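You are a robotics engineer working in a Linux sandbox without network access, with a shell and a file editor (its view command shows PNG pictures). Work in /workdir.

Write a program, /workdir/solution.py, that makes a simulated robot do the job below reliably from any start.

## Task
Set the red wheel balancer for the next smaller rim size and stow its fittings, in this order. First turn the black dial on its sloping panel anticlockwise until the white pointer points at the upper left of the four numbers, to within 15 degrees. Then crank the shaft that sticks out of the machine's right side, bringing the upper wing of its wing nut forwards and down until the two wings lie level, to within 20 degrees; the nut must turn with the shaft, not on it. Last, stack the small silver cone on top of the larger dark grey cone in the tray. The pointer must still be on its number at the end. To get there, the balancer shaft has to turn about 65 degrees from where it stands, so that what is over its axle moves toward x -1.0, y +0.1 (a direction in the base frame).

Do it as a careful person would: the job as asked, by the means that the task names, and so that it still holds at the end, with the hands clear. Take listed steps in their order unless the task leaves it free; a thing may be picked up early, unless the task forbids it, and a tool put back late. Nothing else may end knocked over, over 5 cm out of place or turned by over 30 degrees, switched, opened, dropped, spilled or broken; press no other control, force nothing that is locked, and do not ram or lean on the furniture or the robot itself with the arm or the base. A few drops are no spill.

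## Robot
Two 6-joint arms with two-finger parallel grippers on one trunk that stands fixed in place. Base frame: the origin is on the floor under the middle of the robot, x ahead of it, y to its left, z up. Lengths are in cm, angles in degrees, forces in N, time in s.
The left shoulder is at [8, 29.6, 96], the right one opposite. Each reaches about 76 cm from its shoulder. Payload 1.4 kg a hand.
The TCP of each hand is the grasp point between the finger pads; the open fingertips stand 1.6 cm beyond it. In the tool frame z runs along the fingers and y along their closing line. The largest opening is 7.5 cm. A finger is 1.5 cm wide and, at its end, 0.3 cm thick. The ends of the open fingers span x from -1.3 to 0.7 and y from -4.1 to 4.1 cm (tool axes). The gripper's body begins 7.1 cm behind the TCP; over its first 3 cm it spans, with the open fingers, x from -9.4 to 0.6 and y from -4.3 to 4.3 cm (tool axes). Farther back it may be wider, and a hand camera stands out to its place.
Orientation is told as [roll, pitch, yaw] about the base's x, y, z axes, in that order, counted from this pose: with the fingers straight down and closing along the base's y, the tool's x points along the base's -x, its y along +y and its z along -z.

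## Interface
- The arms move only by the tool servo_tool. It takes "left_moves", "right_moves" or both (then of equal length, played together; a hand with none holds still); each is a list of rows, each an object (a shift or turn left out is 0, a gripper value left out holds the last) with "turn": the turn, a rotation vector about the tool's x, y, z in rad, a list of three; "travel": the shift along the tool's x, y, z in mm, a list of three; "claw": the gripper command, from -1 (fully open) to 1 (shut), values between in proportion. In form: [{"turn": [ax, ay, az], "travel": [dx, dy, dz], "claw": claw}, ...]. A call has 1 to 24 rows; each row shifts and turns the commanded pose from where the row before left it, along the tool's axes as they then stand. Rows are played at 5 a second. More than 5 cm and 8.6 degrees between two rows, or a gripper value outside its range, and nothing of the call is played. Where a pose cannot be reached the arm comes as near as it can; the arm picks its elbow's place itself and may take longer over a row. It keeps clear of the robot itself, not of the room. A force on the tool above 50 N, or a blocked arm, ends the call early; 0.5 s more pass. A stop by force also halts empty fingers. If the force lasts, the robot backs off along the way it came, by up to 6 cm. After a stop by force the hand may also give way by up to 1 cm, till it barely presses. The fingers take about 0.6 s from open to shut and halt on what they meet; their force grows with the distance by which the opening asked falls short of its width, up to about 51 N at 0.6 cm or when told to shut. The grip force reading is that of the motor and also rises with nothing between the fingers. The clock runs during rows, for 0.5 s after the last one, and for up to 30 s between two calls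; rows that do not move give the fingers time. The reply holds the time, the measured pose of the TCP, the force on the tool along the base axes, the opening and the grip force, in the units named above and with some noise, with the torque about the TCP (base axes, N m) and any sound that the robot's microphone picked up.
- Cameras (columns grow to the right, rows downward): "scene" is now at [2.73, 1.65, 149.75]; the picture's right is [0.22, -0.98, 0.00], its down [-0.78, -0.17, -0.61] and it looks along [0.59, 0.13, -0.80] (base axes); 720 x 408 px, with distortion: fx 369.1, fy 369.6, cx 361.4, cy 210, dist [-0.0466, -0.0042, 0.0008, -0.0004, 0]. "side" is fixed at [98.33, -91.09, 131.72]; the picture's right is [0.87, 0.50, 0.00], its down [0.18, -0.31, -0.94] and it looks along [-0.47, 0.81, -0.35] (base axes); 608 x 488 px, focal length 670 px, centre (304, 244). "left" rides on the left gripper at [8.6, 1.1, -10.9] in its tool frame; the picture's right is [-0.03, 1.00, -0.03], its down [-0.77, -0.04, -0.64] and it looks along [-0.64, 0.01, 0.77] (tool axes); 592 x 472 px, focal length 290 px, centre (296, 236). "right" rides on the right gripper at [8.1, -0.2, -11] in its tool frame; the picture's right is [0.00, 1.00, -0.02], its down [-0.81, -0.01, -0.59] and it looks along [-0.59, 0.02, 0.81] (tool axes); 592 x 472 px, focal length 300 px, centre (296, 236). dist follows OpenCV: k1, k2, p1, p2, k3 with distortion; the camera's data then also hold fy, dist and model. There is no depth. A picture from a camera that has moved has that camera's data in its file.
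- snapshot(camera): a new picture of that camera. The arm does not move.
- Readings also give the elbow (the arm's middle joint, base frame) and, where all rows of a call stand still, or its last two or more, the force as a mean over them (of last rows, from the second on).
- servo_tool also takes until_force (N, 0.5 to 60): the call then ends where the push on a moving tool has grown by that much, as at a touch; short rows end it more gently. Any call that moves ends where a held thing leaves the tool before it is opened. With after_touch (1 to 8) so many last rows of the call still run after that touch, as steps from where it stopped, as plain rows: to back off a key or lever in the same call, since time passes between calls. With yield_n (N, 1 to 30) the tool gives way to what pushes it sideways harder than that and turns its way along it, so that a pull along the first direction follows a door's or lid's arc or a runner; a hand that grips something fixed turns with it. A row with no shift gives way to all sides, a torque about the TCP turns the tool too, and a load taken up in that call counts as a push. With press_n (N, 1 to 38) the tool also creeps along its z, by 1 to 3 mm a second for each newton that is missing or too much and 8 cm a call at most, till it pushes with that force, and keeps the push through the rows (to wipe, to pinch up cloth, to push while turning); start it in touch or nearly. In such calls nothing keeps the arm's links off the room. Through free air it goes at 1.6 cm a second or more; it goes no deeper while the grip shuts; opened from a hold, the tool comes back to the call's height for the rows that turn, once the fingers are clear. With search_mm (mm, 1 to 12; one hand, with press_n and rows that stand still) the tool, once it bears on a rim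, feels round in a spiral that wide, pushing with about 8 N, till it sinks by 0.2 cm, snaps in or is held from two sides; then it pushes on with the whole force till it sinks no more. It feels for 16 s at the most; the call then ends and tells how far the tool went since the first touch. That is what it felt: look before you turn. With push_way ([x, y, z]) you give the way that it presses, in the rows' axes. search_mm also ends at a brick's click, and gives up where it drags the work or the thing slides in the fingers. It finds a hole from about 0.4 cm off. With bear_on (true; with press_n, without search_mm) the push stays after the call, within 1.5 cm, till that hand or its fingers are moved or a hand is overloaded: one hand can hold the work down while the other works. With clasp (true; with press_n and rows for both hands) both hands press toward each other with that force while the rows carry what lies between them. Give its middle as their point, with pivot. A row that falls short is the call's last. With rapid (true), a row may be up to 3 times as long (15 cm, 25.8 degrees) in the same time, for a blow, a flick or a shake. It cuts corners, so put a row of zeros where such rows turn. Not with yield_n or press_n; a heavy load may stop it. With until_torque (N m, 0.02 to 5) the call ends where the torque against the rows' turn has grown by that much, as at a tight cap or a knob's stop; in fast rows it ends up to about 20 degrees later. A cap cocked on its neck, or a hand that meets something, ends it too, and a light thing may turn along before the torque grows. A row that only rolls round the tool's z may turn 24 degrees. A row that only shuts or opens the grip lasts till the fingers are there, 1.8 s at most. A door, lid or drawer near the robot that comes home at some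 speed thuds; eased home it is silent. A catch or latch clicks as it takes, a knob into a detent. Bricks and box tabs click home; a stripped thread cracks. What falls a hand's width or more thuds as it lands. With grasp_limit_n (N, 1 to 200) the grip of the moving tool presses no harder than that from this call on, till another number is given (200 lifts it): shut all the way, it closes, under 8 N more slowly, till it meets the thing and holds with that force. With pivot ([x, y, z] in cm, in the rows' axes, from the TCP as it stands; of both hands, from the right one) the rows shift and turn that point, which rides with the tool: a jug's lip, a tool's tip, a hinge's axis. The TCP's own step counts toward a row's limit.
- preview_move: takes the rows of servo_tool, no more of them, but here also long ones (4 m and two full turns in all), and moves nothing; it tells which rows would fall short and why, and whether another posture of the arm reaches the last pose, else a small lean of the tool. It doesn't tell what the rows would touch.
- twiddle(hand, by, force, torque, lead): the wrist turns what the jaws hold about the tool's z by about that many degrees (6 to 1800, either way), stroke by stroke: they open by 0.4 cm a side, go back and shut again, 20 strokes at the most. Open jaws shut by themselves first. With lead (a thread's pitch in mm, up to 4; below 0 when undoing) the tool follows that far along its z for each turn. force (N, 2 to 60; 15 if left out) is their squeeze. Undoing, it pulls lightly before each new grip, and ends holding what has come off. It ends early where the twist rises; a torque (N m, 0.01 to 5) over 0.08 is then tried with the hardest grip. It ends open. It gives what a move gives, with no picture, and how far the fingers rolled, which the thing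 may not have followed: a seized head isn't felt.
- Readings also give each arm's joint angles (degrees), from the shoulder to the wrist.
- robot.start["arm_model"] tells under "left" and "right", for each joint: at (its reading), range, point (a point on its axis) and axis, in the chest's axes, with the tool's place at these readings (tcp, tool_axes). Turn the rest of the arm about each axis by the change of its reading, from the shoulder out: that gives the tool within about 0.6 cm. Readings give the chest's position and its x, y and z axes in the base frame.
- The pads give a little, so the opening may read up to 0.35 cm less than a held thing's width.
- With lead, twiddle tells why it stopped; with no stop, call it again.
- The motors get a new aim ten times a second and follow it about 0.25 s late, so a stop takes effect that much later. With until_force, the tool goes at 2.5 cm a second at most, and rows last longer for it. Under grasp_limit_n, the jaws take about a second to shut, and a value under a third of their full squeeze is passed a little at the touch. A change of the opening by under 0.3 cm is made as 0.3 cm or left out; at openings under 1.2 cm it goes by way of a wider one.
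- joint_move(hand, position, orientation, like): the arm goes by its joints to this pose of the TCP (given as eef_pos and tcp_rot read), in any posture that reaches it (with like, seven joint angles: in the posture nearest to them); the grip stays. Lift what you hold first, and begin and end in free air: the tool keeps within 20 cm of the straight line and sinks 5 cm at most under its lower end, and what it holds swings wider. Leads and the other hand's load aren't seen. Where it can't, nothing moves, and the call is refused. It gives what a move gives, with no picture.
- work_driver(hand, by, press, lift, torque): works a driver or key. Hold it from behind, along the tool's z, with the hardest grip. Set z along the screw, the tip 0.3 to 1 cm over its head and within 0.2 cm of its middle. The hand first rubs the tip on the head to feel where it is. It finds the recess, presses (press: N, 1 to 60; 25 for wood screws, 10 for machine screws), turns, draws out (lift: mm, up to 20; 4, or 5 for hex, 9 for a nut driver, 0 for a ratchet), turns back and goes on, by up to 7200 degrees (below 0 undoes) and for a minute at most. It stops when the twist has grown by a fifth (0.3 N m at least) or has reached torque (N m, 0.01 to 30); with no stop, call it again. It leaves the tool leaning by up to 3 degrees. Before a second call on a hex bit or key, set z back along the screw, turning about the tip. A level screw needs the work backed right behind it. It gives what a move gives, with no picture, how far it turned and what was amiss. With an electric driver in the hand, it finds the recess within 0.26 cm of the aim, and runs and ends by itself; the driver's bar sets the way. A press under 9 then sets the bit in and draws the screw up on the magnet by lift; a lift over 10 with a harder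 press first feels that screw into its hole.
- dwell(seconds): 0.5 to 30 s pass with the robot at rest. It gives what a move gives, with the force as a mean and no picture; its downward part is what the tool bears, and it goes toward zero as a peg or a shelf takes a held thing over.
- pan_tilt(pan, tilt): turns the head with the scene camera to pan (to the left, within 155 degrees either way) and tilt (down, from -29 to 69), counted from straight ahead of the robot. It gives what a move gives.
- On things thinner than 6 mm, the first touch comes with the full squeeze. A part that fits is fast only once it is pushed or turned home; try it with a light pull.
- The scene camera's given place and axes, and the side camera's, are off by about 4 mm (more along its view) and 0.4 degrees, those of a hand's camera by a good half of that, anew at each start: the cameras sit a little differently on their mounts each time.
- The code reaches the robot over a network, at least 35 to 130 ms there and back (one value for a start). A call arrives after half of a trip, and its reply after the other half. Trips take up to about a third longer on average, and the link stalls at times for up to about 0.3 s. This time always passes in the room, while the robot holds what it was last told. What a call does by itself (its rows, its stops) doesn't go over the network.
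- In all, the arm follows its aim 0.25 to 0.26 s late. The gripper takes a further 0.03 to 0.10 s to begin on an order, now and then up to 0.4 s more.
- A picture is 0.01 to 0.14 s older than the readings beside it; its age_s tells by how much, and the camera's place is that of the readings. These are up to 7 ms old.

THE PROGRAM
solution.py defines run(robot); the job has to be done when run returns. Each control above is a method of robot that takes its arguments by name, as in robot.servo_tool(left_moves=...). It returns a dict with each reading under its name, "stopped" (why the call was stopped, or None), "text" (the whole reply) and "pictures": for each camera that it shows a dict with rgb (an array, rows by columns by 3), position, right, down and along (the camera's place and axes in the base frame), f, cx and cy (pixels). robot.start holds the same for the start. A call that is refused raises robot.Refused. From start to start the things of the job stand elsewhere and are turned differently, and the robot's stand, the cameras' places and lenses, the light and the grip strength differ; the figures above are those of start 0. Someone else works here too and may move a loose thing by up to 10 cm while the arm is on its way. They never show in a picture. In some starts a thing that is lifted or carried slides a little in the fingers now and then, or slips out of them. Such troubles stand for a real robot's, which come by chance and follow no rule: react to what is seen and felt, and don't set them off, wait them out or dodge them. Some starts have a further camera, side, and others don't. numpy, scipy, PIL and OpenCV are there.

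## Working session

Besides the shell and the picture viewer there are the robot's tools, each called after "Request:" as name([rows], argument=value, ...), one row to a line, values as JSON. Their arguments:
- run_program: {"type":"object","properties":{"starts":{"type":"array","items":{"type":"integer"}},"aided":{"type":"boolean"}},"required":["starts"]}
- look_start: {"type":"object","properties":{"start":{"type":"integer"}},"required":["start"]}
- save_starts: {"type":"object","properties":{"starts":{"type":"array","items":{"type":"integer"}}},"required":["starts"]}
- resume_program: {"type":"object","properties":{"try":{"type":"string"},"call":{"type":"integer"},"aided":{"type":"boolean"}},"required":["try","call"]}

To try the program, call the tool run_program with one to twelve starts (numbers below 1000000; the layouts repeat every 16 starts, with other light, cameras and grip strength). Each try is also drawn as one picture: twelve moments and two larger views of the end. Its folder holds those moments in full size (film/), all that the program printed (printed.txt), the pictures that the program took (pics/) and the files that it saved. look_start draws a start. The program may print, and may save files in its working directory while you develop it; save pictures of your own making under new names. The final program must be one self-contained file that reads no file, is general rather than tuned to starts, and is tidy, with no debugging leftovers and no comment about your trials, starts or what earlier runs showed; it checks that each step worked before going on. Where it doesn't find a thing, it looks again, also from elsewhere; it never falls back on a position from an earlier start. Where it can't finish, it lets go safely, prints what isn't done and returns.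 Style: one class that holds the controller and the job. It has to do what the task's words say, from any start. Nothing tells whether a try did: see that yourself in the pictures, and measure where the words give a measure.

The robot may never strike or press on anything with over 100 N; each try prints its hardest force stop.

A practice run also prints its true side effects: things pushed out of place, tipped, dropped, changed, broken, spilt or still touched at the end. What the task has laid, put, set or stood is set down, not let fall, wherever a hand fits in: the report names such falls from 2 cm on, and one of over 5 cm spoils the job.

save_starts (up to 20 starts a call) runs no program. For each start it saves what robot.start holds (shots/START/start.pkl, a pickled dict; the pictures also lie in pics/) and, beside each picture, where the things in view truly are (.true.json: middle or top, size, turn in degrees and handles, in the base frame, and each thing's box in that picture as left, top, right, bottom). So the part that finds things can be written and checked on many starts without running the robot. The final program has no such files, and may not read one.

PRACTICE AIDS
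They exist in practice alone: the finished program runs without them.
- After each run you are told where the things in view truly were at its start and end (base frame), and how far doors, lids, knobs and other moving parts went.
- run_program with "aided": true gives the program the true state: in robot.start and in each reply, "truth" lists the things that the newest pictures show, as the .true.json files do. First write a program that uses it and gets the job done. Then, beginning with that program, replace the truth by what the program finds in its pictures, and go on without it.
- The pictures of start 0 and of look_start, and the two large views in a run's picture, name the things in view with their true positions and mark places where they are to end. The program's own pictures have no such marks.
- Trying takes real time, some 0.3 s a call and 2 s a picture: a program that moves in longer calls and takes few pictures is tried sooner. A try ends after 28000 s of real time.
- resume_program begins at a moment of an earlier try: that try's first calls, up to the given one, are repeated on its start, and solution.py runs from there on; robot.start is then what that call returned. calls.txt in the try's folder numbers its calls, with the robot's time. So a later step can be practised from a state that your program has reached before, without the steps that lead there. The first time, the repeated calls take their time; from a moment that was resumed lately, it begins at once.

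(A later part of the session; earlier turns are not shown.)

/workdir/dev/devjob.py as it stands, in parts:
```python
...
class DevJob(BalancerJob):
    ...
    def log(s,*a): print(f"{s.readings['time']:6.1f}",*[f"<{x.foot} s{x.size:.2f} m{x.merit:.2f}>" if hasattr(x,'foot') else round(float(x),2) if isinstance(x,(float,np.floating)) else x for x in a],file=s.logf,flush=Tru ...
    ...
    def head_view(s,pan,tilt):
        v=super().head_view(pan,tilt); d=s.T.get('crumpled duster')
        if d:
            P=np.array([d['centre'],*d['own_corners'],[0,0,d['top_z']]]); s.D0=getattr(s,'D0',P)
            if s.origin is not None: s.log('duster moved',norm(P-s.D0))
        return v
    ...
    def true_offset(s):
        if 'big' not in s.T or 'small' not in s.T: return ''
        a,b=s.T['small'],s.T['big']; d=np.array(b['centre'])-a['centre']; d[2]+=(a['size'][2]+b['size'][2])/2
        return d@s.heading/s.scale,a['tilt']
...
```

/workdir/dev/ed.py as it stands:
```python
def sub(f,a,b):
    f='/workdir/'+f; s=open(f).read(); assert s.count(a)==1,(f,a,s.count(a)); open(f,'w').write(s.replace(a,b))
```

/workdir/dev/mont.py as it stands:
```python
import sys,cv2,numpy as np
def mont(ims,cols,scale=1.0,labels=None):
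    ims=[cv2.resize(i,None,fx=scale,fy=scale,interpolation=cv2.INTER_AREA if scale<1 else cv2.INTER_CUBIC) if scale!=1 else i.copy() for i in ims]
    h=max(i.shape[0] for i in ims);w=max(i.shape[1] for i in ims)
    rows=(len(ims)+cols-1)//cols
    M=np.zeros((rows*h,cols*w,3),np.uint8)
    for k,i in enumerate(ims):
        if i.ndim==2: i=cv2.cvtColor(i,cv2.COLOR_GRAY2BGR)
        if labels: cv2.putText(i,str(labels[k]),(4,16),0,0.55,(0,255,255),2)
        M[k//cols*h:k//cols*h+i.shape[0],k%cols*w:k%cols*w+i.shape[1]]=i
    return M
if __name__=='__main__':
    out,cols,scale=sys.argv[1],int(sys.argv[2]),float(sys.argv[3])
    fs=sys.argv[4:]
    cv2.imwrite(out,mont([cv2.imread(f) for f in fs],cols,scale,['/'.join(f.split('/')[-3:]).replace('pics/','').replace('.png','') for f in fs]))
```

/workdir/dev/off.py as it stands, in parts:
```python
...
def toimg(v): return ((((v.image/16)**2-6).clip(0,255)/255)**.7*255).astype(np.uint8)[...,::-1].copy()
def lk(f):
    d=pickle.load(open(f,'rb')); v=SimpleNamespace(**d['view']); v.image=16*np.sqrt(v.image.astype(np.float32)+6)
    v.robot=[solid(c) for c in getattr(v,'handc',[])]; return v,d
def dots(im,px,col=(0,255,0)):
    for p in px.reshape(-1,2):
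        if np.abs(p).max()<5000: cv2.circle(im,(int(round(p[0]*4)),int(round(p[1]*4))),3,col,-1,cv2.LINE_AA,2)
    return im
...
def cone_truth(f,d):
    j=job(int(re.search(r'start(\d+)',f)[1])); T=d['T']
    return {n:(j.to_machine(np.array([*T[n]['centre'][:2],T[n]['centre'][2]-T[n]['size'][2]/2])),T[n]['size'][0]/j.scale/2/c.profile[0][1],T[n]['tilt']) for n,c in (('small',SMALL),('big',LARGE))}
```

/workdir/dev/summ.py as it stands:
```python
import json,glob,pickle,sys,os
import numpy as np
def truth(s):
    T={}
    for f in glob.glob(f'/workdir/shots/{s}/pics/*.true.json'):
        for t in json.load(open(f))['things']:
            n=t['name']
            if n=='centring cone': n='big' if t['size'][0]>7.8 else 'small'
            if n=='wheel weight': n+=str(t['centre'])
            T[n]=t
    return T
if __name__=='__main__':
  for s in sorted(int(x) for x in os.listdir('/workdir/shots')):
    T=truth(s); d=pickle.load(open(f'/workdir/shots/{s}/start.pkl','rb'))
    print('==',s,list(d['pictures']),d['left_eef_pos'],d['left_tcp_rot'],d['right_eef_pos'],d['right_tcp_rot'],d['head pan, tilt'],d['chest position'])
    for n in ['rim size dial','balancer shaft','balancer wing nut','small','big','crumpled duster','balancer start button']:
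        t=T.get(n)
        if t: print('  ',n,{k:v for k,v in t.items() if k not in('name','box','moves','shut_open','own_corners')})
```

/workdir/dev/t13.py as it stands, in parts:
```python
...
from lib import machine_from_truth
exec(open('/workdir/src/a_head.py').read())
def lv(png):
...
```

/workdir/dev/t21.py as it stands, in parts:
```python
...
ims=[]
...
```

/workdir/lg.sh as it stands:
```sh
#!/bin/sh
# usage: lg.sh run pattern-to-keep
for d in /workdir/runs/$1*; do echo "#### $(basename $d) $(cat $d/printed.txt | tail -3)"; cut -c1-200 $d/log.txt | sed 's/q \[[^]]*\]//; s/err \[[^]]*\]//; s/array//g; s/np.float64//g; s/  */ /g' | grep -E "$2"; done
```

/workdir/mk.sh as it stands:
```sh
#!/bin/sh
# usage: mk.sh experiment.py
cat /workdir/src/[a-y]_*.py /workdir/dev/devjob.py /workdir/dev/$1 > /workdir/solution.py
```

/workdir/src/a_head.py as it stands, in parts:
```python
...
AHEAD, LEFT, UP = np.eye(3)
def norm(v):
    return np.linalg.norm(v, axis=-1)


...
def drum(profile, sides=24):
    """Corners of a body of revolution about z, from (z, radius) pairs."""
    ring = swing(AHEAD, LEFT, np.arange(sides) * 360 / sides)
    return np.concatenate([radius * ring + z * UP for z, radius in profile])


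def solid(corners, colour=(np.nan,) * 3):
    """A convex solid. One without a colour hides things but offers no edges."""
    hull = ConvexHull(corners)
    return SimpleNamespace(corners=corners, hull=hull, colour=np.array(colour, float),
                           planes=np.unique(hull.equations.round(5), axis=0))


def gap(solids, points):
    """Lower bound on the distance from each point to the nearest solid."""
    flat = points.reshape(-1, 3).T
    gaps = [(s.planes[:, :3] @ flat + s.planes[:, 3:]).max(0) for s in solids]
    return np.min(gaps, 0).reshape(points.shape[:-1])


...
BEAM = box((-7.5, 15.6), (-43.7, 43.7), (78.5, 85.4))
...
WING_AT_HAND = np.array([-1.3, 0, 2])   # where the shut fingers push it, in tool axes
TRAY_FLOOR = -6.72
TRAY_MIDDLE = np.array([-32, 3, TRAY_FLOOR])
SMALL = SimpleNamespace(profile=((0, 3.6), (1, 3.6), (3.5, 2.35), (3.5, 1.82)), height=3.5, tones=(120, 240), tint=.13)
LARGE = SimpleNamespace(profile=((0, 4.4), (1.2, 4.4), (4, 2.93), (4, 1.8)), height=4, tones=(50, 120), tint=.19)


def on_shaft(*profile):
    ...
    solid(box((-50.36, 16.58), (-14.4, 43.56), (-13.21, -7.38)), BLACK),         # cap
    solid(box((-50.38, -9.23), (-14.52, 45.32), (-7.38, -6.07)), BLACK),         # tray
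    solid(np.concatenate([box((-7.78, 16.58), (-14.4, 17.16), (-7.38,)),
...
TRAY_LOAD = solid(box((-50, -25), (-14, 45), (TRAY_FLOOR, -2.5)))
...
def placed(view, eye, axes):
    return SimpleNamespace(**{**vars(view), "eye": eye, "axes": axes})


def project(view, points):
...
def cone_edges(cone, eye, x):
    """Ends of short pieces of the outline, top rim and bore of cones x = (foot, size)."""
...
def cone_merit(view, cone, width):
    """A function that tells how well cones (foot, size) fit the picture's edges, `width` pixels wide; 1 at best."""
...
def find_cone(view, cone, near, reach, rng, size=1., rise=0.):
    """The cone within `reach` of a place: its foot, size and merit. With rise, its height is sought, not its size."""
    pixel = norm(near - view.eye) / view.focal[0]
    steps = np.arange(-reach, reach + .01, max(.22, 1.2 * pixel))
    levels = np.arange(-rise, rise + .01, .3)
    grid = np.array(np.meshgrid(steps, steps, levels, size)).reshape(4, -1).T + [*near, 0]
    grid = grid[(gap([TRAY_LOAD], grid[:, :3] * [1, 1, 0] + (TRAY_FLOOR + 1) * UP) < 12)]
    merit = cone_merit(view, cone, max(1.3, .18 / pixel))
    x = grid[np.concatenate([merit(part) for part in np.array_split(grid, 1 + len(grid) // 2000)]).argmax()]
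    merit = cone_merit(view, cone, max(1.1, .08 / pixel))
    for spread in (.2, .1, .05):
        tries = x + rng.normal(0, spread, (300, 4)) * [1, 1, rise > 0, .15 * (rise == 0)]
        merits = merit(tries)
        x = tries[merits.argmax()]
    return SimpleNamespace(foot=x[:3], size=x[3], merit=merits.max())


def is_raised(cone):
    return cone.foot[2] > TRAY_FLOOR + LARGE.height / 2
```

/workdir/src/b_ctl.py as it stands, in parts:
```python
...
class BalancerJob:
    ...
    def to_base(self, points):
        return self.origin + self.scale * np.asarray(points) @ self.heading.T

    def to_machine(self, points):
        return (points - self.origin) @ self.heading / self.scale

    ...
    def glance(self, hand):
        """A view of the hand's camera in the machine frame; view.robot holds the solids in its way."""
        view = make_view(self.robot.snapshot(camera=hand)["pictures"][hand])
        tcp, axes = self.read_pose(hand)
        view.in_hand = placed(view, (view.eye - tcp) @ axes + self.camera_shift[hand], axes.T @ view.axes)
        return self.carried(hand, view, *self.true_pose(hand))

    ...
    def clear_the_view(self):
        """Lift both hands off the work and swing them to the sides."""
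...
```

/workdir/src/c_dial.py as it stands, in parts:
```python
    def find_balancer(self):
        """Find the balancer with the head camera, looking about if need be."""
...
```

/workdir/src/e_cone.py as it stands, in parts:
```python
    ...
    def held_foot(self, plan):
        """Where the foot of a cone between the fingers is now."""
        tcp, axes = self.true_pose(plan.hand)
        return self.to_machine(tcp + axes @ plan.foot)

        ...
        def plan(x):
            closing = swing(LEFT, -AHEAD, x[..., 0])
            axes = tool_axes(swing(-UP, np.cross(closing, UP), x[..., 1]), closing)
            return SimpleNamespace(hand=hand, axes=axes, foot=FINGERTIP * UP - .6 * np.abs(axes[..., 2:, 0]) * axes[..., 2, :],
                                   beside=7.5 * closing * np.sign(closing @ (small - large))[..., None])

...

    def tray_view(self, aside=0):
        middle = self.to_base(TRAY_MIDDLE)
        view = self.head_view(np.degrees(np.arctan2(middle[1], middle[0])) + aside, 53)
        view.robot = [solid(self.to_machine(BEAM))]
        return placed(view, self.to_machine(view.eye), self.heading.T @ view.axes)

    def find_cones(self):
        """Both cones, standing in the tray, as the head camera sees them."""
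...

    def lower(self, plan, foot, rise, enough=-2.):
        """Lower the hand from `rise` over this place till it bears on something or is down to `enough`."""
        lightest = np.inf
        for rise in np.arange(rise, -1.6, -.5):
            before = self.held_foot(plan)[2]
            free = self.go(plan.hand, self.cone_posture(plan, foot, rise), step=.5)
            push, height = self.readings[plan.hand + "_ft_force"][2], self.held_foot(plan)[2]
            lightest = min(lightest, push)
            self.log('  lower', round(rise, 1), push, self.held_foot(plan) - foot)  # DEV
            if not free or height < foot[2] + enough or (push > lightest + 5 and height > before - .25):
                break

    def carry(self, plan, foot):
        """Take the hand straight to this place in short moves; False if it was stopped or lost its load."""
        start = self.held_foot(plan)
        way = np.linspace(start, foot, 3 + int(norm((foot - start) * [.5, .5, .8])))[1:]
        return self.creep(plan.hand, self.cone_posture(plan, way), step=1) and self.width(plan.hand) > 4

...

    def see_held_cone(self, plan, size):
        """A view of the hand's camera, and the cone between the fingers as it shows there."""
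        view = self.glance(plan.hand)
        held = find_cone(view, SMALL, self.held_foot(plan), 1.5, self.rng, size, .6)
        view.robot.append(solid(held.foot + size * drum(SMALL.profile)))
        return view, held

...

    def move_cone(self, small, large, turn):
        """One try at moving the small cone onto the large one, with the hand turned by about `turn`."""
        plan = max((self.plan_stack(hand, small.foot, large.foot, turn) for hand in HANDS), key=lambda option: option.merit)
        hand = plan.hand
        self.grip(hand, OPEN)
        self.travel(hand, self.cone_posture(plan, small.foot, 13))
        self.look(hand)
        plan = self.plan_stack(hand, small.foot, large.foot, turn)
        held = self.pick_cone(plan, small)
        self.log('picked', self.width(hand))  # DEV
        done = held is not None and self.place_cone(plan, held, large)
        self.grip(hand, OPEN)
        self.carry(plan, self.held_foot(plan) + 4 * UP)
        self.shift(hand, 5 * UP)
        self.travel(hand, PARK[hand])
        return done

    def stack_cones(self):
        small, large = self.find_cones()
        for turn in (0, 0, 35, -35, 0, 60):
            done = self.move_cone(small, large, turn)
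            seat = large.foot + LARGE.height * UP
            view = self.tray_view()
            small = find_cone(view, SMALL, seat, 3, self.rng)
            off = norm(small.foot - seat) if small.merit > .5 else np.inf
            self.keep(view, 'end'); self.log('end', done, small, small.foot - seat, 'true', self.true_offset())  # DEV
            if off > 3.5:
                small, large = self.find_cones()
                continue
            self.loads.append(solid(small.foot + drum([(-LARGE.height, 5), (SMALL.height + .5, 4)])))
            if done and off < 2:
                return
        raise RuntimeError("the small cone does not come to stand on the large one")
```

```bash
cd /workdir && ./lg.sh 027 'plan (left|right)|duster|STOP|>>| set | end |check|offset' | cut -c1-150; ./lg.sh 027_start23 'missing|rolled| in ' | cut -c1-100
```

```text
#### 027_start21 
 30.4 plan left [ 2.4 -0.1 11. -0.4 -31.3] [-19.4 79.2 22.1 6.8 15. -78.6]
 45.9 >> left hand out of reach, approached as far as the arm can: row 1 (row 1: the arm is stretched; short by 0.9 cm and 3.0 degrees)
 89.7 plan left [ 2.4 -0.3 11. -5. -33.3] [-19.7 79.7 21.9 4.2 16.3 -71.8]
 175.1 duster moved [0.1 0.1 0.1 0. 0.1 0. ]
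 211.9 offset [-1.6 -7.5 -0.7] [ 0.3 -0. -0.1] [-0.2 -0.1 0.2] 0.66 0.62 true (([-1.5, -7.5, -0.9]), 0)
 220.2 set [-0. 0.1 -0. ] [ 0.2 -0.1 -0. ] 0.64 true (([ 0.1, 0.2, -0.1]), 1)
 222.0 >> left hand out of reach, approached as far as the arm can: row 1 (row 1: the arm can't take that pose from this posture; short by 0.0 cm and 
 235.0 duster moved [0.1 0.1 0.1 0. 0.1 0. ]
 235.0 end True <[-30.9 -4.2 -2.9] s1.00 m0.61> [ 0.3 -0.2 0. ] true (([ 0.1, 0.2, -0.1]), 1)
 244.8 check 35.0 35
#### 027_start23 
 29.4 plan left [ 1. -2.9 11. -4.3 42.9] [-25.2 80.6 28.2 -14.8 -13. 93.3]
 144.5 STOP stopped in row 2 (left hand): the force on the tool changed by as much as was asked; the commanded pose now lies on the row's line, as far
 231.0 duster moved [0.5 0.5 0.1 0.1 0.9 0.1]
 270.9 offset [ 2.1 -7.9 -1.1] [ 0.3 0. -0.2] [ 0.7 -0.6 -0.3] 0.67 0.41 true (([ 1.2, -7.4, -0.5]), 0)
 303.7 duster moved [0.5 0.5 0.1 0.1 0.9 0.1]
 303.7 end False <[-33.9 -10.6 -3. ] s1.01 m0.25> [-1.1 -2.2 0. ] true (([ 1.3, -15.7, 3.9]), 0)
 305.0 duster moved [0.5 0.5 0.1 0.1 0.9 0.1]
 342.9 offset [ 1.5 -7.7 -0.9] [ 0.1 0. -0. ] [ 0.1 -0.3 -0.1] 0.67 0.43 true (([ 1.2, -7.4, -0.5]), 1)
 353.7 set [-0.6 -0. -0. ] [ 0.1 0. -0.1] 0.66 true (([-0.8, 0.2, -0. ]), 0)
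 367.8 duster moved [0.5 0.5 0.1 0.1 0.9 0.1]
 367.8 end True <[-31.8 -8.6 -2.9] s0.99 m0.71> [0.8 0.1 0. ] true (([-0.8, 0.2, 0. ]), 0)
 378.8 check 39.0 38
#### 027_start39 
 30.9 plan right [ 1.2 -2. 11. -17.4 -46. ] [ 28.4 78.5 24.6 -1.2 -22.4 -87.4]
 97.1 >> right hand out of reach, approached as far as the arm can: row 1 (row 1: the arm is stretched; short by 0.0 cm and 3.0 degrees)
 107.5 >> right hand out of reach, approached as far as the arm can: row 1 (row 1: the arm is stretched; short by 1.0 cm and 2.0 degrees)
 116.3 >> right hand out of reach, approached as far as the arm can: row 1 (row 1: joint 3 at its end (1 is at the shoulder); short by 0.3 cm and 4.0 
 118.6 >> right hand out of reach, approached as far as the arm can: row 1 (row 1: joint 3 at its end (1 is at the shoulder); short by 0.8 cm and 3.0 
 121.2 >> right hand out of reach, approached as far as the arm can: row 2 (row 2: the arm is stretched; short by 2.0 cm and 1.0 degrees)
 134.3 >> right hand out of reach, approached as far as the arm can: row 1 (row 1: joint 3 at its end (1 is at the shoulder); short by 0.3 cm and 4.0 
 138.3 >> right hand out of reach, approached as far as the arm can: row 1 (row 1: joint 3 at its end (1 is at the shoulder); short by 1.4 cm and 7.0 
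 139.3 >> right hand out of reach, approached as far as the arm can: row 2 (row 2: joint 3 at its end (1 is at the shoulder); short by 2.7 cm and 4.0 
 198.8 duster moved [0.2 0.6 0.3 1.1 0.4 0.1]
 238.0 STOP stopped in row 3 (left hand): the held thing left the tool; the commanded pose is now the measured one
 251.7 duster moved [0.2 0.6 0.3 1.1 0.4 0.1]
 251.7 end False <[-34.9 -10.7 -2.9] s1.03 m0.28> [-1.9 -2.3 0. ] true (([ 1.6, -9.2, 3.9]), 0)
 252.9 duster moved [0.2 0.6 0.3 1.1 0.4 0.1]
 290.3 offset [-2.3 -7.1 -0.8] [ 0. 0. -0.1] [ 0. -0.1 0.1] 0.67 0.54 true (([-2.2, -7.2, -0.7]), 1)
 300.9 set [-0.5 0. -0. ] [ 0.1 -0. -0.6] 0.71 true (([-0.7, -0.7, -0. ]), 1)
 315.2 duster moved [0.2 0.6 0.3 1.1 0.4 0.1]
 315.2 end True <[-32.6 -8.7 -2.8] s0.97 m0.74> [ 0.4 -0.3 0. ] true (([-0.6, -0.8, 0. ]), 0)
 326.1 check 34.0 34
#### 027_start43 
 28.6 plan left [ 2.4 -0.6 11. -6.7 -34.4] [ -2.1 78.3 21.8 4.7 9. -71.4]
 167.5 duster moved [0. 0. 0. 0. 0. 0.]
 206.5 offset [-1.2 -8.4 -1. ] [ 0. 0. -0.] [ 0.1 -0.9 -0.2] 0.7 0.46 true (([-1.4, -8. , -0.6]), 1)
 217.3 set [-0.2 0.1 -0. ] [-0.1 0. -0. ] 0.64 true (([-0.5, 0.7, -0.1]), 1)
 231.6 duster moved [0. 0. 0.2 0. 0. 0. ]
 231.6 end True <[-30.4 -9. -2.8] s0.98 m0.76> [0.5 0.2 0. ] true (([-0.5, 0.7, -0. ]), 1)
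 240.3 check 39.0 39
#### 027_start57 
 30.8 plan left [ 1.8 0.4 11. 5.8 24.5] [-22.9 81.3 33.9 -2.4 -15.3 108.7]
 174.4 duster moved [0. 0. 0. 0. 0. 0.]
 176.4 duster moved [0. 0. 0. 0. 0. 0.]
 212.4 offset [ 2.1 -7.7 -0.8] [ 0.3 0.1 -0. ] [ 0. -0.5 0.1] 0.62 0.5 true (([ 2.1, -7.6, -0.7]), 0)
 221.9 set [-0.2 -0.1 -0. ] [ 0.2 0.1 -0. ] 0.61 true (([-0.4, -0.1, -0. ]), 0)
 235.4 duster moved [0.1 0.1 0. 0.1 0. 0. ]
 235.4 end True <[-33.1 -3.8 -3.1] s0.98 m0.78> [0.3 0.5 0. ] true (([-0.3, -0.2, -0. ]), 0)
 245.1 check 40.0 40
#### 027_start58 
 28.5 plan left [ 1.9 1.9 23. 2.5 7.6] [-8. 63.4 59.2 7.4 13.7 91.6]
 137.3 duster moved [0. 0. 0. 0. 0. 0.]
 174.7 offset [-0. -7.8 -1. ] [ 0.1 -0.1 -0.2] [ 0. -0.3 -0.1] 0.73 0.58 true (([-0.1, -7.6, -1. ]), 0)
 184.0 set [-0.3 0.1 -0. ] [-0.1 -0. -0.1] 0.71 true (([-0.3, 0.4, -0.1]), 0)
 196.9 duster moved [0. 0.1 0. 0. 0. 0. ]
 196.9 end True <[-31.9 -7. -2.8] s1.00 m0.67> [0.6 0.1 0. ] true (([-0.3, 0.4, -0.1]), 1)
 204.5 check 42.0 42
#### 027_start59 
 28.8 plan left [ 2.3 -0.7 11. -6.1 -34.6] [ -2. 78.1 22. 5.2 9.6 -74. ]
 48.9 STOP stopped in row 2 (left hand): the held thing left the tool; the commanded pose is now the measured one
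 68.1 STOP stopped in row 2 (left hand): the held thing left the tool; the commanded pose is now the measured one
 174.3 duster moved [0. 0. 0. 0. 0. 0.]
 212.5 offset [-0.9 -8.4 -1.2] [-0. 0. -0.1] [ 0.4 -1. -0.4] 0.7 0.42 true (([-1.1, -7.9, -0.8]), 1)
 222.1 set [-1.9 0.8 -0. ] [ 1.6 -0.7 -0.7] 0.47 true (([-0.5, 0.6, -0.1]), 1)
 227.6 set [ 0.8 -0.2 -0. ] [ 0. -0.1 -0.1] 0.61 true (([ 0.4, 0.3, -0.1]), 2)
 232.1 set [-0.9 0.5 -0. ] [ 1.3 -0.7 -0.5] 0.5 true (([ 0. , 0.5, -0.1]), 1)
 234.2 >> left hand out of reach, approached as far as the arm can: row 1 (row 1: the arm can't take that pose from this posture; short by 0.0 cm and 
 246.7 duster moved [0. 0. 0. 0. 0. 0.]
 246.7 end True <[-31.6 -9. -2.8] s0.95 m0.67> [-0.8 0.3 0. ] true (([ 0.2, 0.5, -0. ]), 1)
 255.7 check 40.0 40
#### 027_start71 
 29.1 plan left [ 1.3 -2.2 11. -1.2 39.7] [-25.5 79.6 29.1 -11.2 -12.6 97.7]
 173.2 duster moved [0.1 0.5 0.1 0.4 0.2 0. ]
 211.0 offset [ 1.9 -7. -0.2] [-0. -0.1 -0.4] [0.3 0.2 0.3] 0.71 0.54 true (([ 1.9, -7. , -0.1]), 2)
 221.3 set [-1. -0.3 -0. ] [-0.4 -0.1 -0.7] 0.73 true (([-1.2, -0.4, -0. ]), 1)
 229.2 set [ 0.6 0.1 -0. ] [-0.2 -0.1 -0.7] 0.76 true (([0.4, 0. , 0. ]), 0)
 243.1 duster moved [0.1 0.5 0.1 0.4 0.2 0. ]
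 243.1 end True <[-33.5 -8.9 -2.9] s0.97 m0.71> [-0.8 -0.2 0. ] true (([ 0.4, -0. , 0. ]), 0)
 253.4 check 37.0 38
#### 027_start23 
 34.1 missing 79.0 80
 43.7 in F [-10.4 -2.2 2. ] w 4.99 lag [-0. 0.1 -0.2]
 49.5 rolled F [-16.3 -3.5 3.1] w 2.9 lag [-0.2 0.3 -0.3]
 53.9 missing 73.0 73
 64.1 in F [-16.3 -4.2 3.2] w 4.9 lag [-0.1 0. -0. ]
 69.6 rolled F [-16.9 -4.1 2.9] w 3.31 lag [-0.1 -0. -0.2]
 73.8 missing 57.0 58
 84.3 in F [-2.5 1. 1.7] w 4.81 lag [-0.1 0.1 0. ]
 90.1 rolled F [-15.8 -4.4 2.7] w 2.99 lag [-0.3 0.2 -0.1]
 94.4 missing 44.0 43
 104.0 in F [-18.5 -3.9 6.9] w 4.9 lag [-0.1 0.1 0. ]
 109.1 rolled F [-6. -2.6 0.5] w 3.65 lag [-0. 0.2 0. ]
 113.6 missing 28.0 28
 124.0 in F [-20.1 -4.8 6.6] w 4.84 lag [-0.2 0. 0.1]
 129.6 rolled F [-4.5 -1.1 2.7] w 3.45 lag [-0.1 0.2 0.1]
 134.1 missing 15.0 14
 144.5 STOP stopped in row 2 (left hand): the force on the tool changed by as much as was asked; the
 144.5 in F [2.7 0.8 1.7] w 4.84 lag [-0.4 0.2 0. ]
 149.4 rolled F [0.7 0.1 1.4] w 2.78 lag [-0.4 0.1 0.3]
 153.8 missing 7.0 6
 163.4 in F [-14.2 -4. 4.3] w 4.87 lag [-0.1 0.1 0.4]
 166.4 rolled F [-0.5 -0.2 0.5] w 3.57 lag [-0.1 0.1 0.1]
 170.5 missing 2.0 2
```

```bash
cd /workdir/dev && cat t21.py; cat > t39.py <<'EOF'
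from off import *
fs=sys.argv[1:]; ims=[]
for f in fs:
    v,d=lk(f); im=toimg(v); T=cone_truth(f,d)
    for n,c in (('small',SMALL),('big',LARGE)): dots(im,project(v,cone_edges(c,v.eye,np.array([[*T[n][0],T[n][1]]]))),(0,255,0) if n=='big' else (0,0,255))
    ims.append(im)
cv2.imwrite('/workdir/view/a.png',mont(ims,3,.8,[f[8:] for f in fs]))
EOF
python t39.py ../runs/027_start{23,43,59}/*beside.pkl ../runs/027_start59/*stack.pkl ../runs/027_start{21,57}/*beside.pkl
```

```text
from off import *
ims=[]
for f in sys.argv[3:]:
    v,d=lk(f); im=toimg(v)
    if im.shape[1]>600:
        c=project(v,np.array([-33,0,-5.])).astype(int); im=cv2.resize(im[max(c[1]-59,0):c[1]+59,c[0]-74:c[0]+74],None,fx=4,fy=4,interpolation=cv2.INTER_CUBIC)
    ims.append(im)
cv2.imwrite('/workdir/view/m1.png',mont(ims,int(sys.argv[1]),float(sys.argv[2]),[f[9:-4] for f in sys.argv[3:]]))
```

View /workdir/view/a.png

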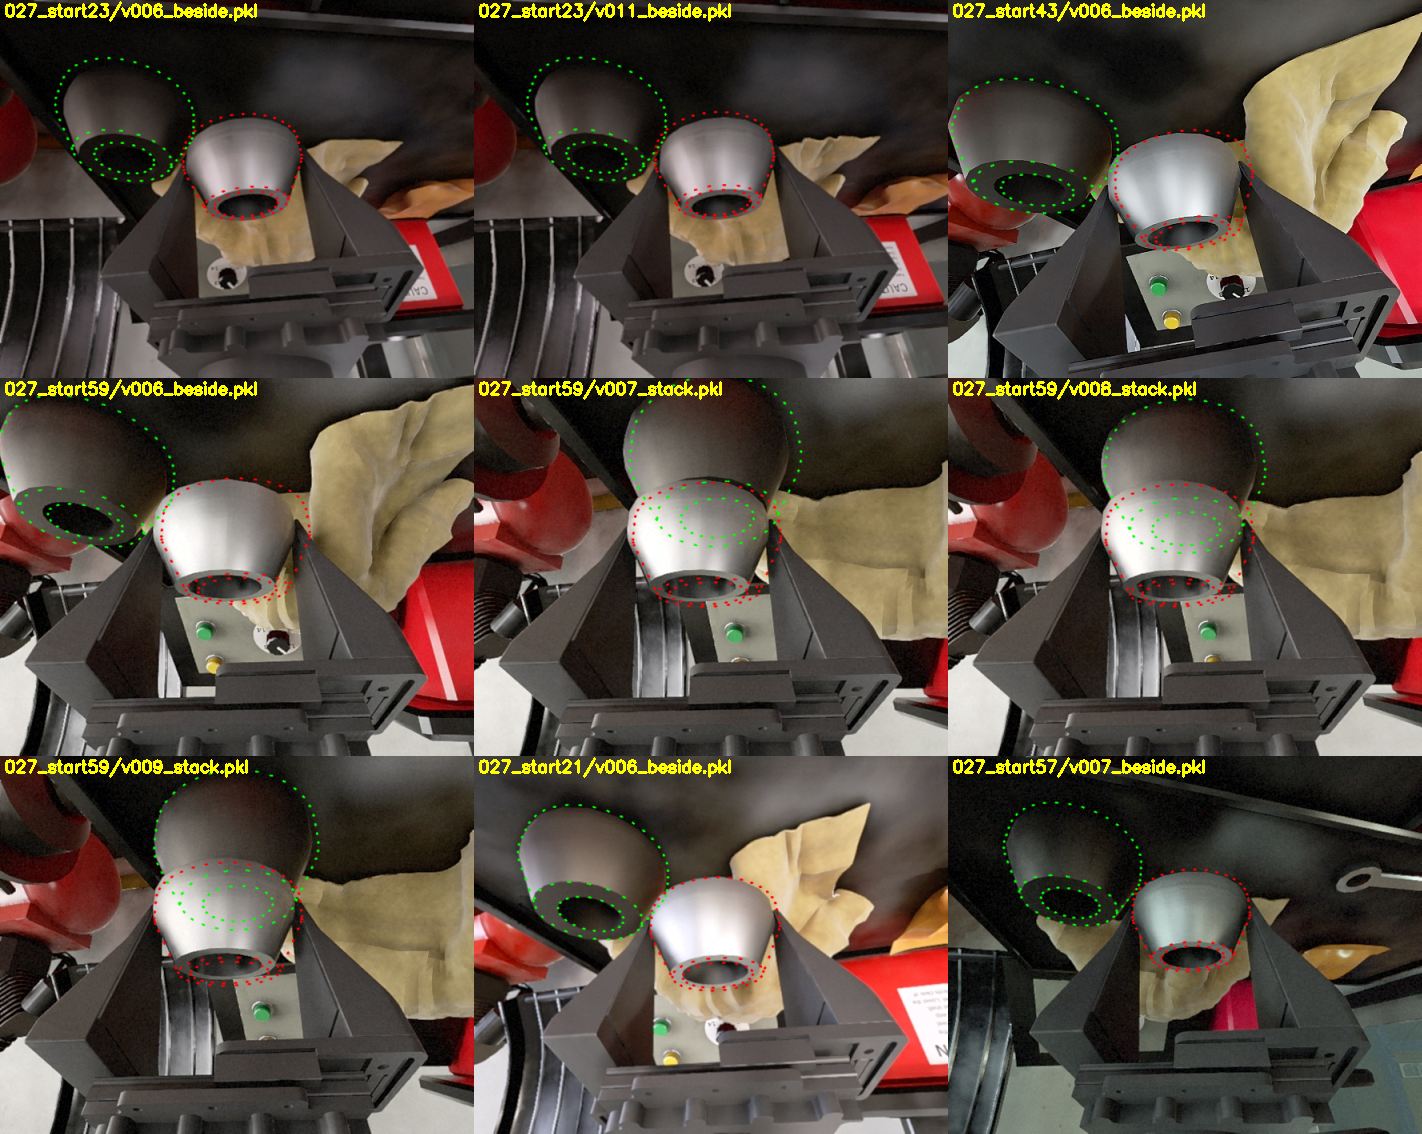

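```bash
cd /workdir/dev && cat > t40.py <<'EOF'
from off import *
from multiprocessing import Pool
def fc(view, cone, near, reach, rng, size=1., rise=0., W=(.18,.08), K=1):
    pixel = norm(near - view.eye) / view.focal[0]
    steps = np.arange(-reach, reach + .01, max(.22, 1.2 * pixel))
    levels = np.arange(-rise, rise + .01, .3)
    grid = np.array(np.meshgrid(steps, steps, levels, size)).reshape(4, -1).T + [*near, 0]
    merit = cone_merit(view, cone, max(1.3, W[0] / pixel))
    best = grid[np.argsort(-np.concatenate([merit(part) for part in np.array_split(grid, 1 + len(grid) // 2000)]))[:K]]
    merit = cone_merit(view, cone, max(1.1, W[1] / pixel))
    for spread,n,keep in ((.15,1000,6), (.1,400,2), (.05,300,1)) if K>1 else ((.2,300,1), (.1,300,1), (.05,300,1)):
        tries = rng.choice(best,n) + rng.normal(0, spread, (n, 4)) * [1, 1, rise > 0, .15 * (rise == 0)]
        merits = merit(tries)
        best = tries[np.argsort(-merits)[:keep]]
    return SimpleNamespace(foot=best[0,:3], size=best[0,3], merit=merits.max())
CFG=[dict(),dict(K=20),dict(K=20,W=(.2,.12)),dict(K=20,W=(.25,.17))]
def one(f):
    v,d=lk(f); T=cone_truth(f,d); rng=np.random.default_rng(1); R=[]; size=T['small'][1]*1.0
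    base=v.robot[:4]
    for c in CFG:
        v.robot=list(base); rng=np.random.default_rng(1)
        h=fc(v,SMALL,T['small'][0]+[.2,-.1,.1],1.5,rng,size,.6,**c); v.robot.append(solid(h.foot+size*drum(SMALL.profile)))
        b=fc(v,LARGE,T['big'][0]+[-.2,.3,0],3,rng,size,.6,**c)
        sg=np.sign((T['small'][0]-T['big'][0])[1])
        no=max(fc(v,LARGE,T['big'][0]+o,3,rng,size,.6,**c).merit for o in ([-6,3*sg,0],[-2,7*sg,0])) if 'beside' in f else 0
        R.append((norm(((b.foot-h.foot)-(T['big'][0]-T['small'][0]))[:2]),h.merit,b.merit,no))
    return R
np.set_printoptions(precision=2)
for tag in ('beside','stack'):
    fs=sorted(glob.glob(f'../runs/02[1-9]*/*_{tag}.pkl'))
    with Pool(2) as P: A=np.array(P.map(one,fs))
    print(tag,len(fs))
    for k,c in enumerate(CFG): a=A[:,k]; print(c,'err',np.percentile(a[:,0],[50,90,100]),'held',np.percentile(a[:,1],[0,10,50]),'large',np.percentile(a[:,2],[0,10,50]),'absent',np.percentile(a[:,3],[50,90,100]))
EOF
OMP_NUM_THREADS=1 timeout 570 python t40.py
```

```text
beside 24
{} err [0.22 0.51 0.53] held [0.59 0.64 0.68] large [0.43 0.47 0.53] absent [0.25 0.28 0.33]
{'K': 20} err [0.15 0.25 0.49] held [0.59 0.65 0.67] large [0.45 0.48 0.55] absent [0.26 0.28 0.32]
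{'K': 20, 'W': (0.2, 0.12)} err [0.21 0.42 0.83] held [0.59 0.65 0.67] large [0.48 0.5  0.57] absent [0.27 0.31 0.31]
{'K': 20, 'W': (0.25, 0.17)} err [0.32 0.79 0.87] held [0.59 0.63 0.67] large [0.49 0.51 0.57] absent [0.29 0.33 0.34]
stack 29
{} err [0.12 0.53 0.77] held [0.57 0.61 0.66] large [0.31 0.35 0.39] absent [0. 0. 0.]
{'K': 20} err [0.1  0.23 0.56] held [0.57 0.61 0.66] large [0.31 0.35 0.39] absent [0. 0. 0.]
{'K': 20, 'W': (0.2, 0.12)} err [0.14 0.3  0.9 ] held [0.58 0.59 0.66] large [0.35 0.37 0.4 ] absent [0. 0. 0.]
{'K': 20, 'W': (0.25, 0.17)} err [0.25 0.52 0.98] held [0.56 0.57 0.65] large [0.35 0.36 0.41] absent [0. 0. 0.]
```

```bash
cd /workdir/dev && python - <<'EOF'
from ed import sub
sub('src/a_head.py','''    x = grid[np.concatenate([merit(part) for part in np.array_split(grid, 1 + len(grid) // 2000)]).argmax()]
    merit = cone_merit(view, cone, max(1.1, .08 / pixel))
    for spread in (.2, .1, .05):
        tries = x + rng.normal(0, spread, (300, 4)) * [1, 1, rise > 0, .15 * (rise == 0)]
        merits = merit(tries)
        x = tries[merits.argmax()]
    return SimpleNamespace(foot=x[:3], size=x[3], merit=merits.max())''','''    merits = np.concatenate([merit(part) for part in np.array_split(tries, 1 + len(tries) // 2000)])
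    merit = cone_merit(view, cone, max(1.1, .08 / pixel))
    for keep, spread, count in ((20, .15, 1000), (6, .1, 400), (2, .05, 300)):
        tries = rng.choice(tries[np.argsort(-merits)[:keep]], count)
        tries += rng.normal(0, spread, (count, 4)) * [1, 1, rise > 0, .15 * (rise == 0)]
        merits = merit(tries)
    best = tries[merits.argmax()]
    return SimpleNamespace(foot=best[:3], size=best[3], merit=merits.max())''')
sub('src/a_head.py','''    grid = np.array(np.meshgrid(steps, steps, levels, size)).reshape(4, -1).T + [*near, 0]
    grid = grid[(gap([TRAY_LOAD], grid[:, :3] * [1, 1, 0] + (TRAY_FLOOR + 1) * UP) < 12)]
''','''    tries = np.array(np.meshgrid(steps, steps, levels, size)).reshape(4, -1).T + [*near, 0]
    tries = tries[tries[:, 0] < max(TRAY_BACK - SMALL.profile[0][1], near[0])]
''')
sub('src/a_head.py','TRAY_FLOOR = -6.72','TRAY_FLOOR, TRAY_BACK = -6.72, -9.23')
sub('src/a_head.py','(-50.38, -9.23)','(-50.38, TRAY_BACK)')
s=open('/workdir/src/e_cone.py').read()
a=s.index('    def see_held_cone'); b=s.index('    def move_cone')
s=s[:a]+'''    def see_cones(self, plan, size, near, reach):
        """The cone between the fingers and the large one near this place, as the hand's camera sees them."""
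        view = self.glance(plan.hand)
        held = find_cone(view, SMALL, self.held_foot(plan), 1.5, self.rng, size, .9)
        view.robot.append(solid(held.foot + size * drum(SMALL.profile)))
        large = find_cone(view, LARGE, near, reach, self.rng, size, .6)
        self.keep(view, 'beside' if reach > 2 else 'stack'); self.log('offset', large.foot + 4 * size * UP - held.foot, held.foot - self.held_foot(plan), large.foot - near, held.merit, large.merit, 'true', self.true_offset())  # DEV
        return held, large

    def place_cone(self, plan, small, large):
        """Set the held cone down on the large one, whose place is kept up to date. False if that fails."""
        if not is_raised(small):
            large.foot[2] = small.foot[2]
        top = LARGE.height * small.size * UP
        over_start = np.append(small.foot[:2], large.foot[2] + top[2] + HOVER)
        if not (self.carry(plan, over_start) and self.carry(plan, large.foot + plan.beside + top + HOVER * UP)):
            return False
        held, seen = self.see_cones(plan, small.size, large.foot, 3)
        if held.merit < .5 or seen.merit < .38:
            if self.carry(plan, over_start):
                self.lower(plan, small.foot, over_start[2] - small.foot[2], .3)
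            return False
        large.foot[:2] = seen.foot[:2]
        aim = large.foot + top + self.held_foot(plan) - held.foot
        for _ in range(3):
            if not self.carry(plan, aim + HOVER * UP):
                return False
            self.lower(plan, aim, HOVER - .5, .3)
            held, seen = self.see_cones(plan, small.size, large.foot, 1.5)
            if seen.merit > .3:
                large.foot[:2] = seen.foot[:2]
            off = (held.foot - large.foot) * [1, 1, 0]
            if norm(off) < .6:
                break
            aim -= .7 * off
        return norm(off) < 1.2

'''+s[b:]
open('/workdir/src/e_cone.py','w').write(s)
sub('src/a_head.py','''tones=(50, 120), tint=.19)
''','''tones=(50, 120), tint=.19)
HOVER = 1.2                      # room between the two cones while the small one is carried
''')
EOF
cat t25.py
```

```text
from off import *
for st in range(16):
    j=job(st); p=j.plan_crank()
    Q=np.array([j.wing_posture(p,*a) for a in ((40,12,4),(35,10,1),(75,10,1),(35,12,5),(75,12,5),(75,7,0))]); Qc=Q.clip(*LIMITS)
    T=truth(st); B=j.to_machine(np.array(T['big']['centre'])); B[2]=TRAY_FLOOR+4
    j.loads.append(solid(B + drum([(-LARGE.height, 5), (SMALL.height + .5, 4)])))
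    d=max((j.plan_dial(h) for h in HANDS),key=lambda o:o.merit); K=np.array([j.knob_posture(d.hand,d.axes,0,*a) for a in((6,8),(9,11))])
    print(st,slack(Q).round(),j.clearance('right',Qc,0,[TRAY_LOAD]),d.hand,round(d.merit,1),slack(K),j.clearance(d.hand,K.clip(*LIMITS),7.5,j.loads+[KNOB,DUSTER]))
```

```bash
cd /workdir/dev && python - <<'EOF'
from ed import sub
sub('src/a_head.py','tries = tries[tries[:, 0] < max(TRAY_BACK - SMALL.profile[0][1], near[0])]','tries = tries[gap([TRAY_LOAD], tries[:, :3]) < 12]')
sub('src/a_head.py','TRAY_FLOOR, TRAY_BACK = -6.72, -9.23','TRAY_FLOOR = -6.72')
sub('src/a_head.py','(-50.38, TRAY_BACK)','(-50.38, -9.23)')
EOF
cat > t41.py <<'EOF'
from off import *
from multiprocessing import Pool
def one(f):
    v,d=lk(f); T=cone_truth(f,d); rng=np.random.default_rng(1)
    if 'head' in f:
        s,b=(find_cone(v,c,TRAY_MIDDLE,20,rng) for c in (SMALL,LARGE))
        top=find_cone(v,SMALL,b.foot+4*UP,3,rng)
        return norm(s.foot-T['small'][0]),s.merit,norm(b.foot-T['big'][0]),b.merit,top.merit
    top=find_cone(v,SMALL,T['big'][0]+4*UP,3,rng)
    return (norm(top.foot-T['small'][0]),top.merit) if T['small'][0][2]>-4 else (0,.7)
np.set_printoptions(precision=2)
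for tag in ('head','end'):
    fs=sorted(glob.glob(f'../runs/02[0-9]*/*_{tag}.pkl'))
    with Pool(2) as P: A=np.array(P.map(one,fs))
    print(tag,len(fs)); print(np.percentile(A,[0,10,50,90,100],axis=0).T)
EOF
OMP_NUM_THREADS=1 timeout 570 python t41.py
```

```text
head 30
[[ 0.12  0.19  0.31  0.53  0.63]
 [ 0.63  0.65  0.72  0.76  0.77]
 [ 0.1   0.18  0.35  0.57 11.26]
 [ 0.47  0.51  0.59  0.66  0.7 ]
 [ 0.2   0.26  0.37  0.53  0.67]]
end 28
[[0.   0.05 0.28 0.48 0.58]
 [0.61 0.64 0.7  0.76 0.81]]
```

```bash
cd /workdir/dev && cat > t42.py <<'EOF'
from off import *
ims=[];L=[]
for f in sorted(glob.glob(f'../runs/02[0-9]*/*_head.pkl')):
    v,d=lk(f); T=cone_truth(f,d); rng=np.random.default_rng(1)
    b=find_cone(v,LARGE,TRAY_MIDDLE,20,rng); top=find_cone(v,SMALL,b.foot+4*UP,3,rng)
    if top.merit>.45 or norm(b.foot-T['big'][0])>1:
        print(f,b,top,T); im=toimg(v); c=project(v,np.array([-33,0,-5.])).astype(int); ims.append(cv2.resize(im[c[1]-40:c[1]+40,c[0]-70:c[0]+70],None,fx=3,fy=3,interpolation=cv2.INTER_CUBIC)); L.append(f[8:])
cv2.imwrite('/workdir/view/a.png',mont(ims,3,1,L))
EOF
python t42.py | sed 's/np.float64//g; s/array//g; s/namespace//g; s/\(\.[0-9][0-9]\)[0-9]*/\1/g; s/  */ /g'
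```

```text
../runs/021_start33/v003_head.pkl (foot=([-34. , -5.1, -6.7]), size=(0.94), merit=(0.58)) (foot=([-36.1, -6.1, -2.7]), size=(0.94), merit=(0.56)) {'small': (([-35.2, 7.1, -6.7]), (0.98), 0), 'big': (([-34. , -5.4, -6.6]), (0.98), 0)}
../runs/021_start34/v003_head.pkl (foot=([-32.9, -4.5, -6.7]), size=(0.97), merit=(0.68)) (foot=([-36.1, -5.9, -2.7]), size=(1.08), merit=(0.52)) {'small': (([-35.2, 7.1, -6.7]), (1.01), 0), 'big': (([-33. , -4.4, -6.7]), (1.00), 0)}
../runs/021_start42/v003_head.pkl (foot=([-32.5, -6.4, -6.7]), size=(0.99), merit=(0.64)) (foot=([-35. , -7.6, -2.7]), size=(1.08), merit=(0.56)) {'small': (([-35.2, 7.1, -6.7]), (1.03), 0), 'big': (([-32.8, -6.6, -6.8]), (1.04), 1)}
../runs/021_start44/v003_head.pkl (foot=([-32. , -8.6, -6.7]), size=(0.97), merit=(0.64)) (foot=([-34.6, -9.5, -2.7]), size=(0.96), merit=(0.45)) {'small': (([-35.2, 7. , -6.7]), (0.97), 0), 'big': (([-32.4, -8.8, -6.7]), (0.97), 0)}
../runs/026_start48/v003_head.pkl (foot=([-34.8, -9.1, -6.7]), size=(0.98), merit=(0.69)) (foot=([-36.8, -9.8, -2.7]), size=(1.09), merit=(0.54)) {'small': (([-35.1, 7. , -6.7]), (0.99), 0), 'big': (([-35. , -9.2, -6.8]), (0.99), 0)}
../runs/027_start21/v003_head.pkl (foot=([-31. , -4. , -6.7]), size=(1.00), merit=(0.64)) (foot=([-33.6, -4.7, -2.7]), size=(0.97), merit=(0.51)) {'small': (([-35.2, 7. , -6.7]), (1.03), 0), 'big': (([-31.4, -3.9, -6.6]), (1.03), 1)}
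../runs/027_start57/v003_head.pkl (foot=([-35. , 6.9, -6.7]), size=(0.90), merit=(0.56)) (foot=([-36.1, 3.7, -2.7]), size=(0.90), merit=(0.67)) {'small': (([-35.3, 7. , -6.7]), (0.99), 0), 'big': (([-33.8, -4.3, -6.7]), (0.99), 0)}
```

View /workdir/view/a.png

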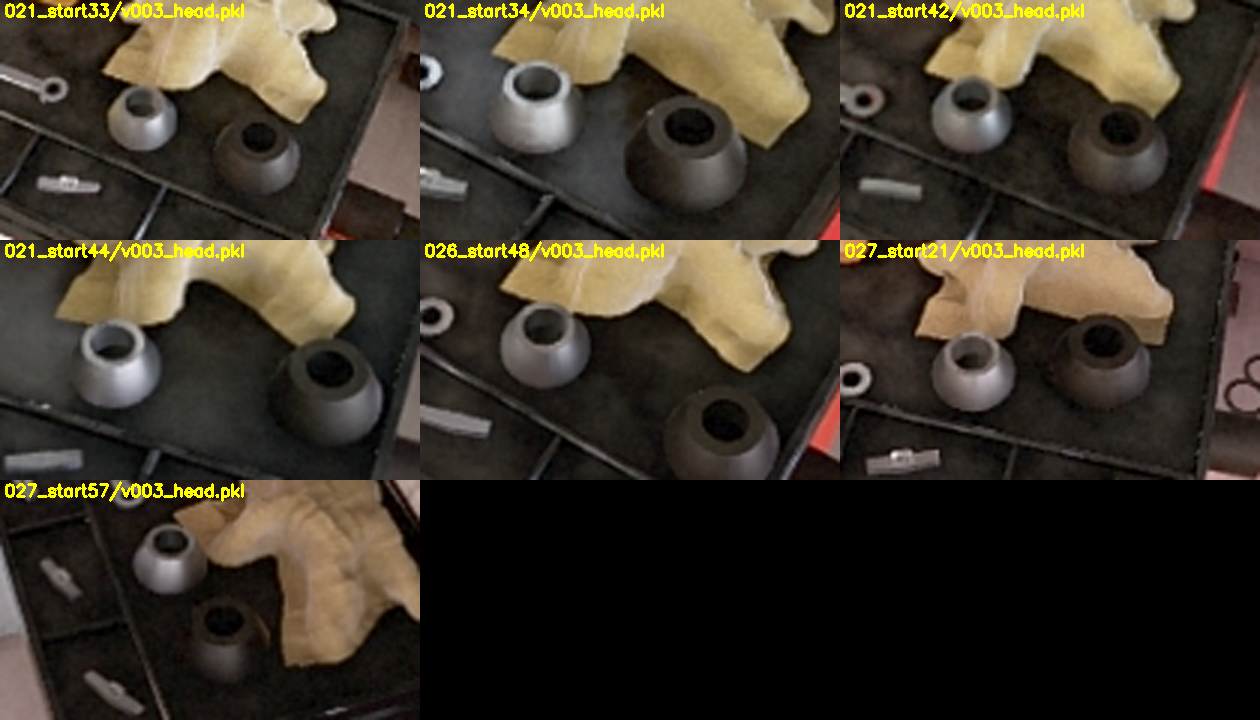

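```bash
cd /workdir/dev && python - <<'EOF'
from ed import sub
s=open('/workdir/src/e_cone.py').read()
a=s.index('    def tray_view'); b=s.index('    def lower')
s=s[:a]+'''    def find_cones(self, large=None):
        """Both cones by the head camera. The large one hardly shows under the small one; then it is where the hand saw it."""
        middle = self.to_base(TRAY_MIDDLE)
        for aside, reach in ((0, 20), (-20, 20), (20, 40)):
            view = self.head_view(np.degrees(np.arctan2(middle[1], middle[0])) + aside, 53)
            view = placed(view, self.to_machine(view.eye), self.heading.T @ view.axes)
            view.robot = [solid(self.to_machine(BEAM))]
            small = find_cone(view, SMALL, TRAY_MIDDLE, reach, self.rng)
            self.keep(view, 'end' if large else 'head')  # DEV
            if large:
                seat = large.foot + LARGE.height * UP
                top = find_cone(view, SMALL, seat, 3, self.rng)
                off, same = norm(top.foot - seat), norm(project(view, top.foot) - project(view, small.foot)) < 6
                self.log('end', small, top, top.foot - seat, same, 'true', self.true_offset())  # DEV
                if off < 3.3 and top.merit > .45 + .05 * off and (same or top.merit > small.merit):
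                    return top, large
            view.robot.append(solid(small.foot + drum(SMALL.profile)))
            beside = find_cone(view, LARGE, TRAY_MIDDLE, reach, self.rng)
            self.log('head', small, beside, self.true_offset())  # DEV
            if small.merit > .5 and beside.merit > .4 and norm(small.foot - beside.foot) > 6:
                return small, beside
        raise RuntimeError("the cones are not seen standing in the tray")

'''+s[b:]
a=s.index('    def stack_cones')
s=s[:a]+'''    def stack_cones(self):
        small, large = self.find_cones()
        for turn in (0, 0, 35, -35, 0, 60):
            set_down = self.move_cone(small, large, turn)
            small, large = self.find_cones(large)
            if is_raised(small):
                self.loads.append(solid(small.foot + drum([(-LARGE.height, 5), (SMALL.height + .5, 4)])))
                if set_down and norm((small.foot - large.foot)[:2]) < 2:
                    return
        raise RuntimeError("the small cone does not come to stand on the large one")
'''
open('/workdir/src/e_cone.py','w').write(s)
EOF
cat > x6.py <<'EOF'
class Drop(DevJob):
    todo=[1.8,3.5,5.2]
    def place_cone(s,plan,small,large):
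        if not s.todo: return super().place_cone(plan,small,large)
        d=s.todo.pop(0)
        if not is_raised(small): large.foot[2]=small.foot[2]
        top=LARGE.height*small.size*UP
        s.carry(plan,np.append(small.foot[:2],large.foot[2]+top[2]+HOVER)); s.carry(plan,large.foot+plan.beside*d/7.5+top+HOVER*UP)
        s.log('DROP',d); return False
def run(robot):
    j=Drop(robot); j.clear_the_view(); j.find_balancer()
    try: j.stack_cones()
    except RuntimeError as e: print(e)
EOF
cd .. && ./mk.sh x6.py
```

```text
(no output)
```

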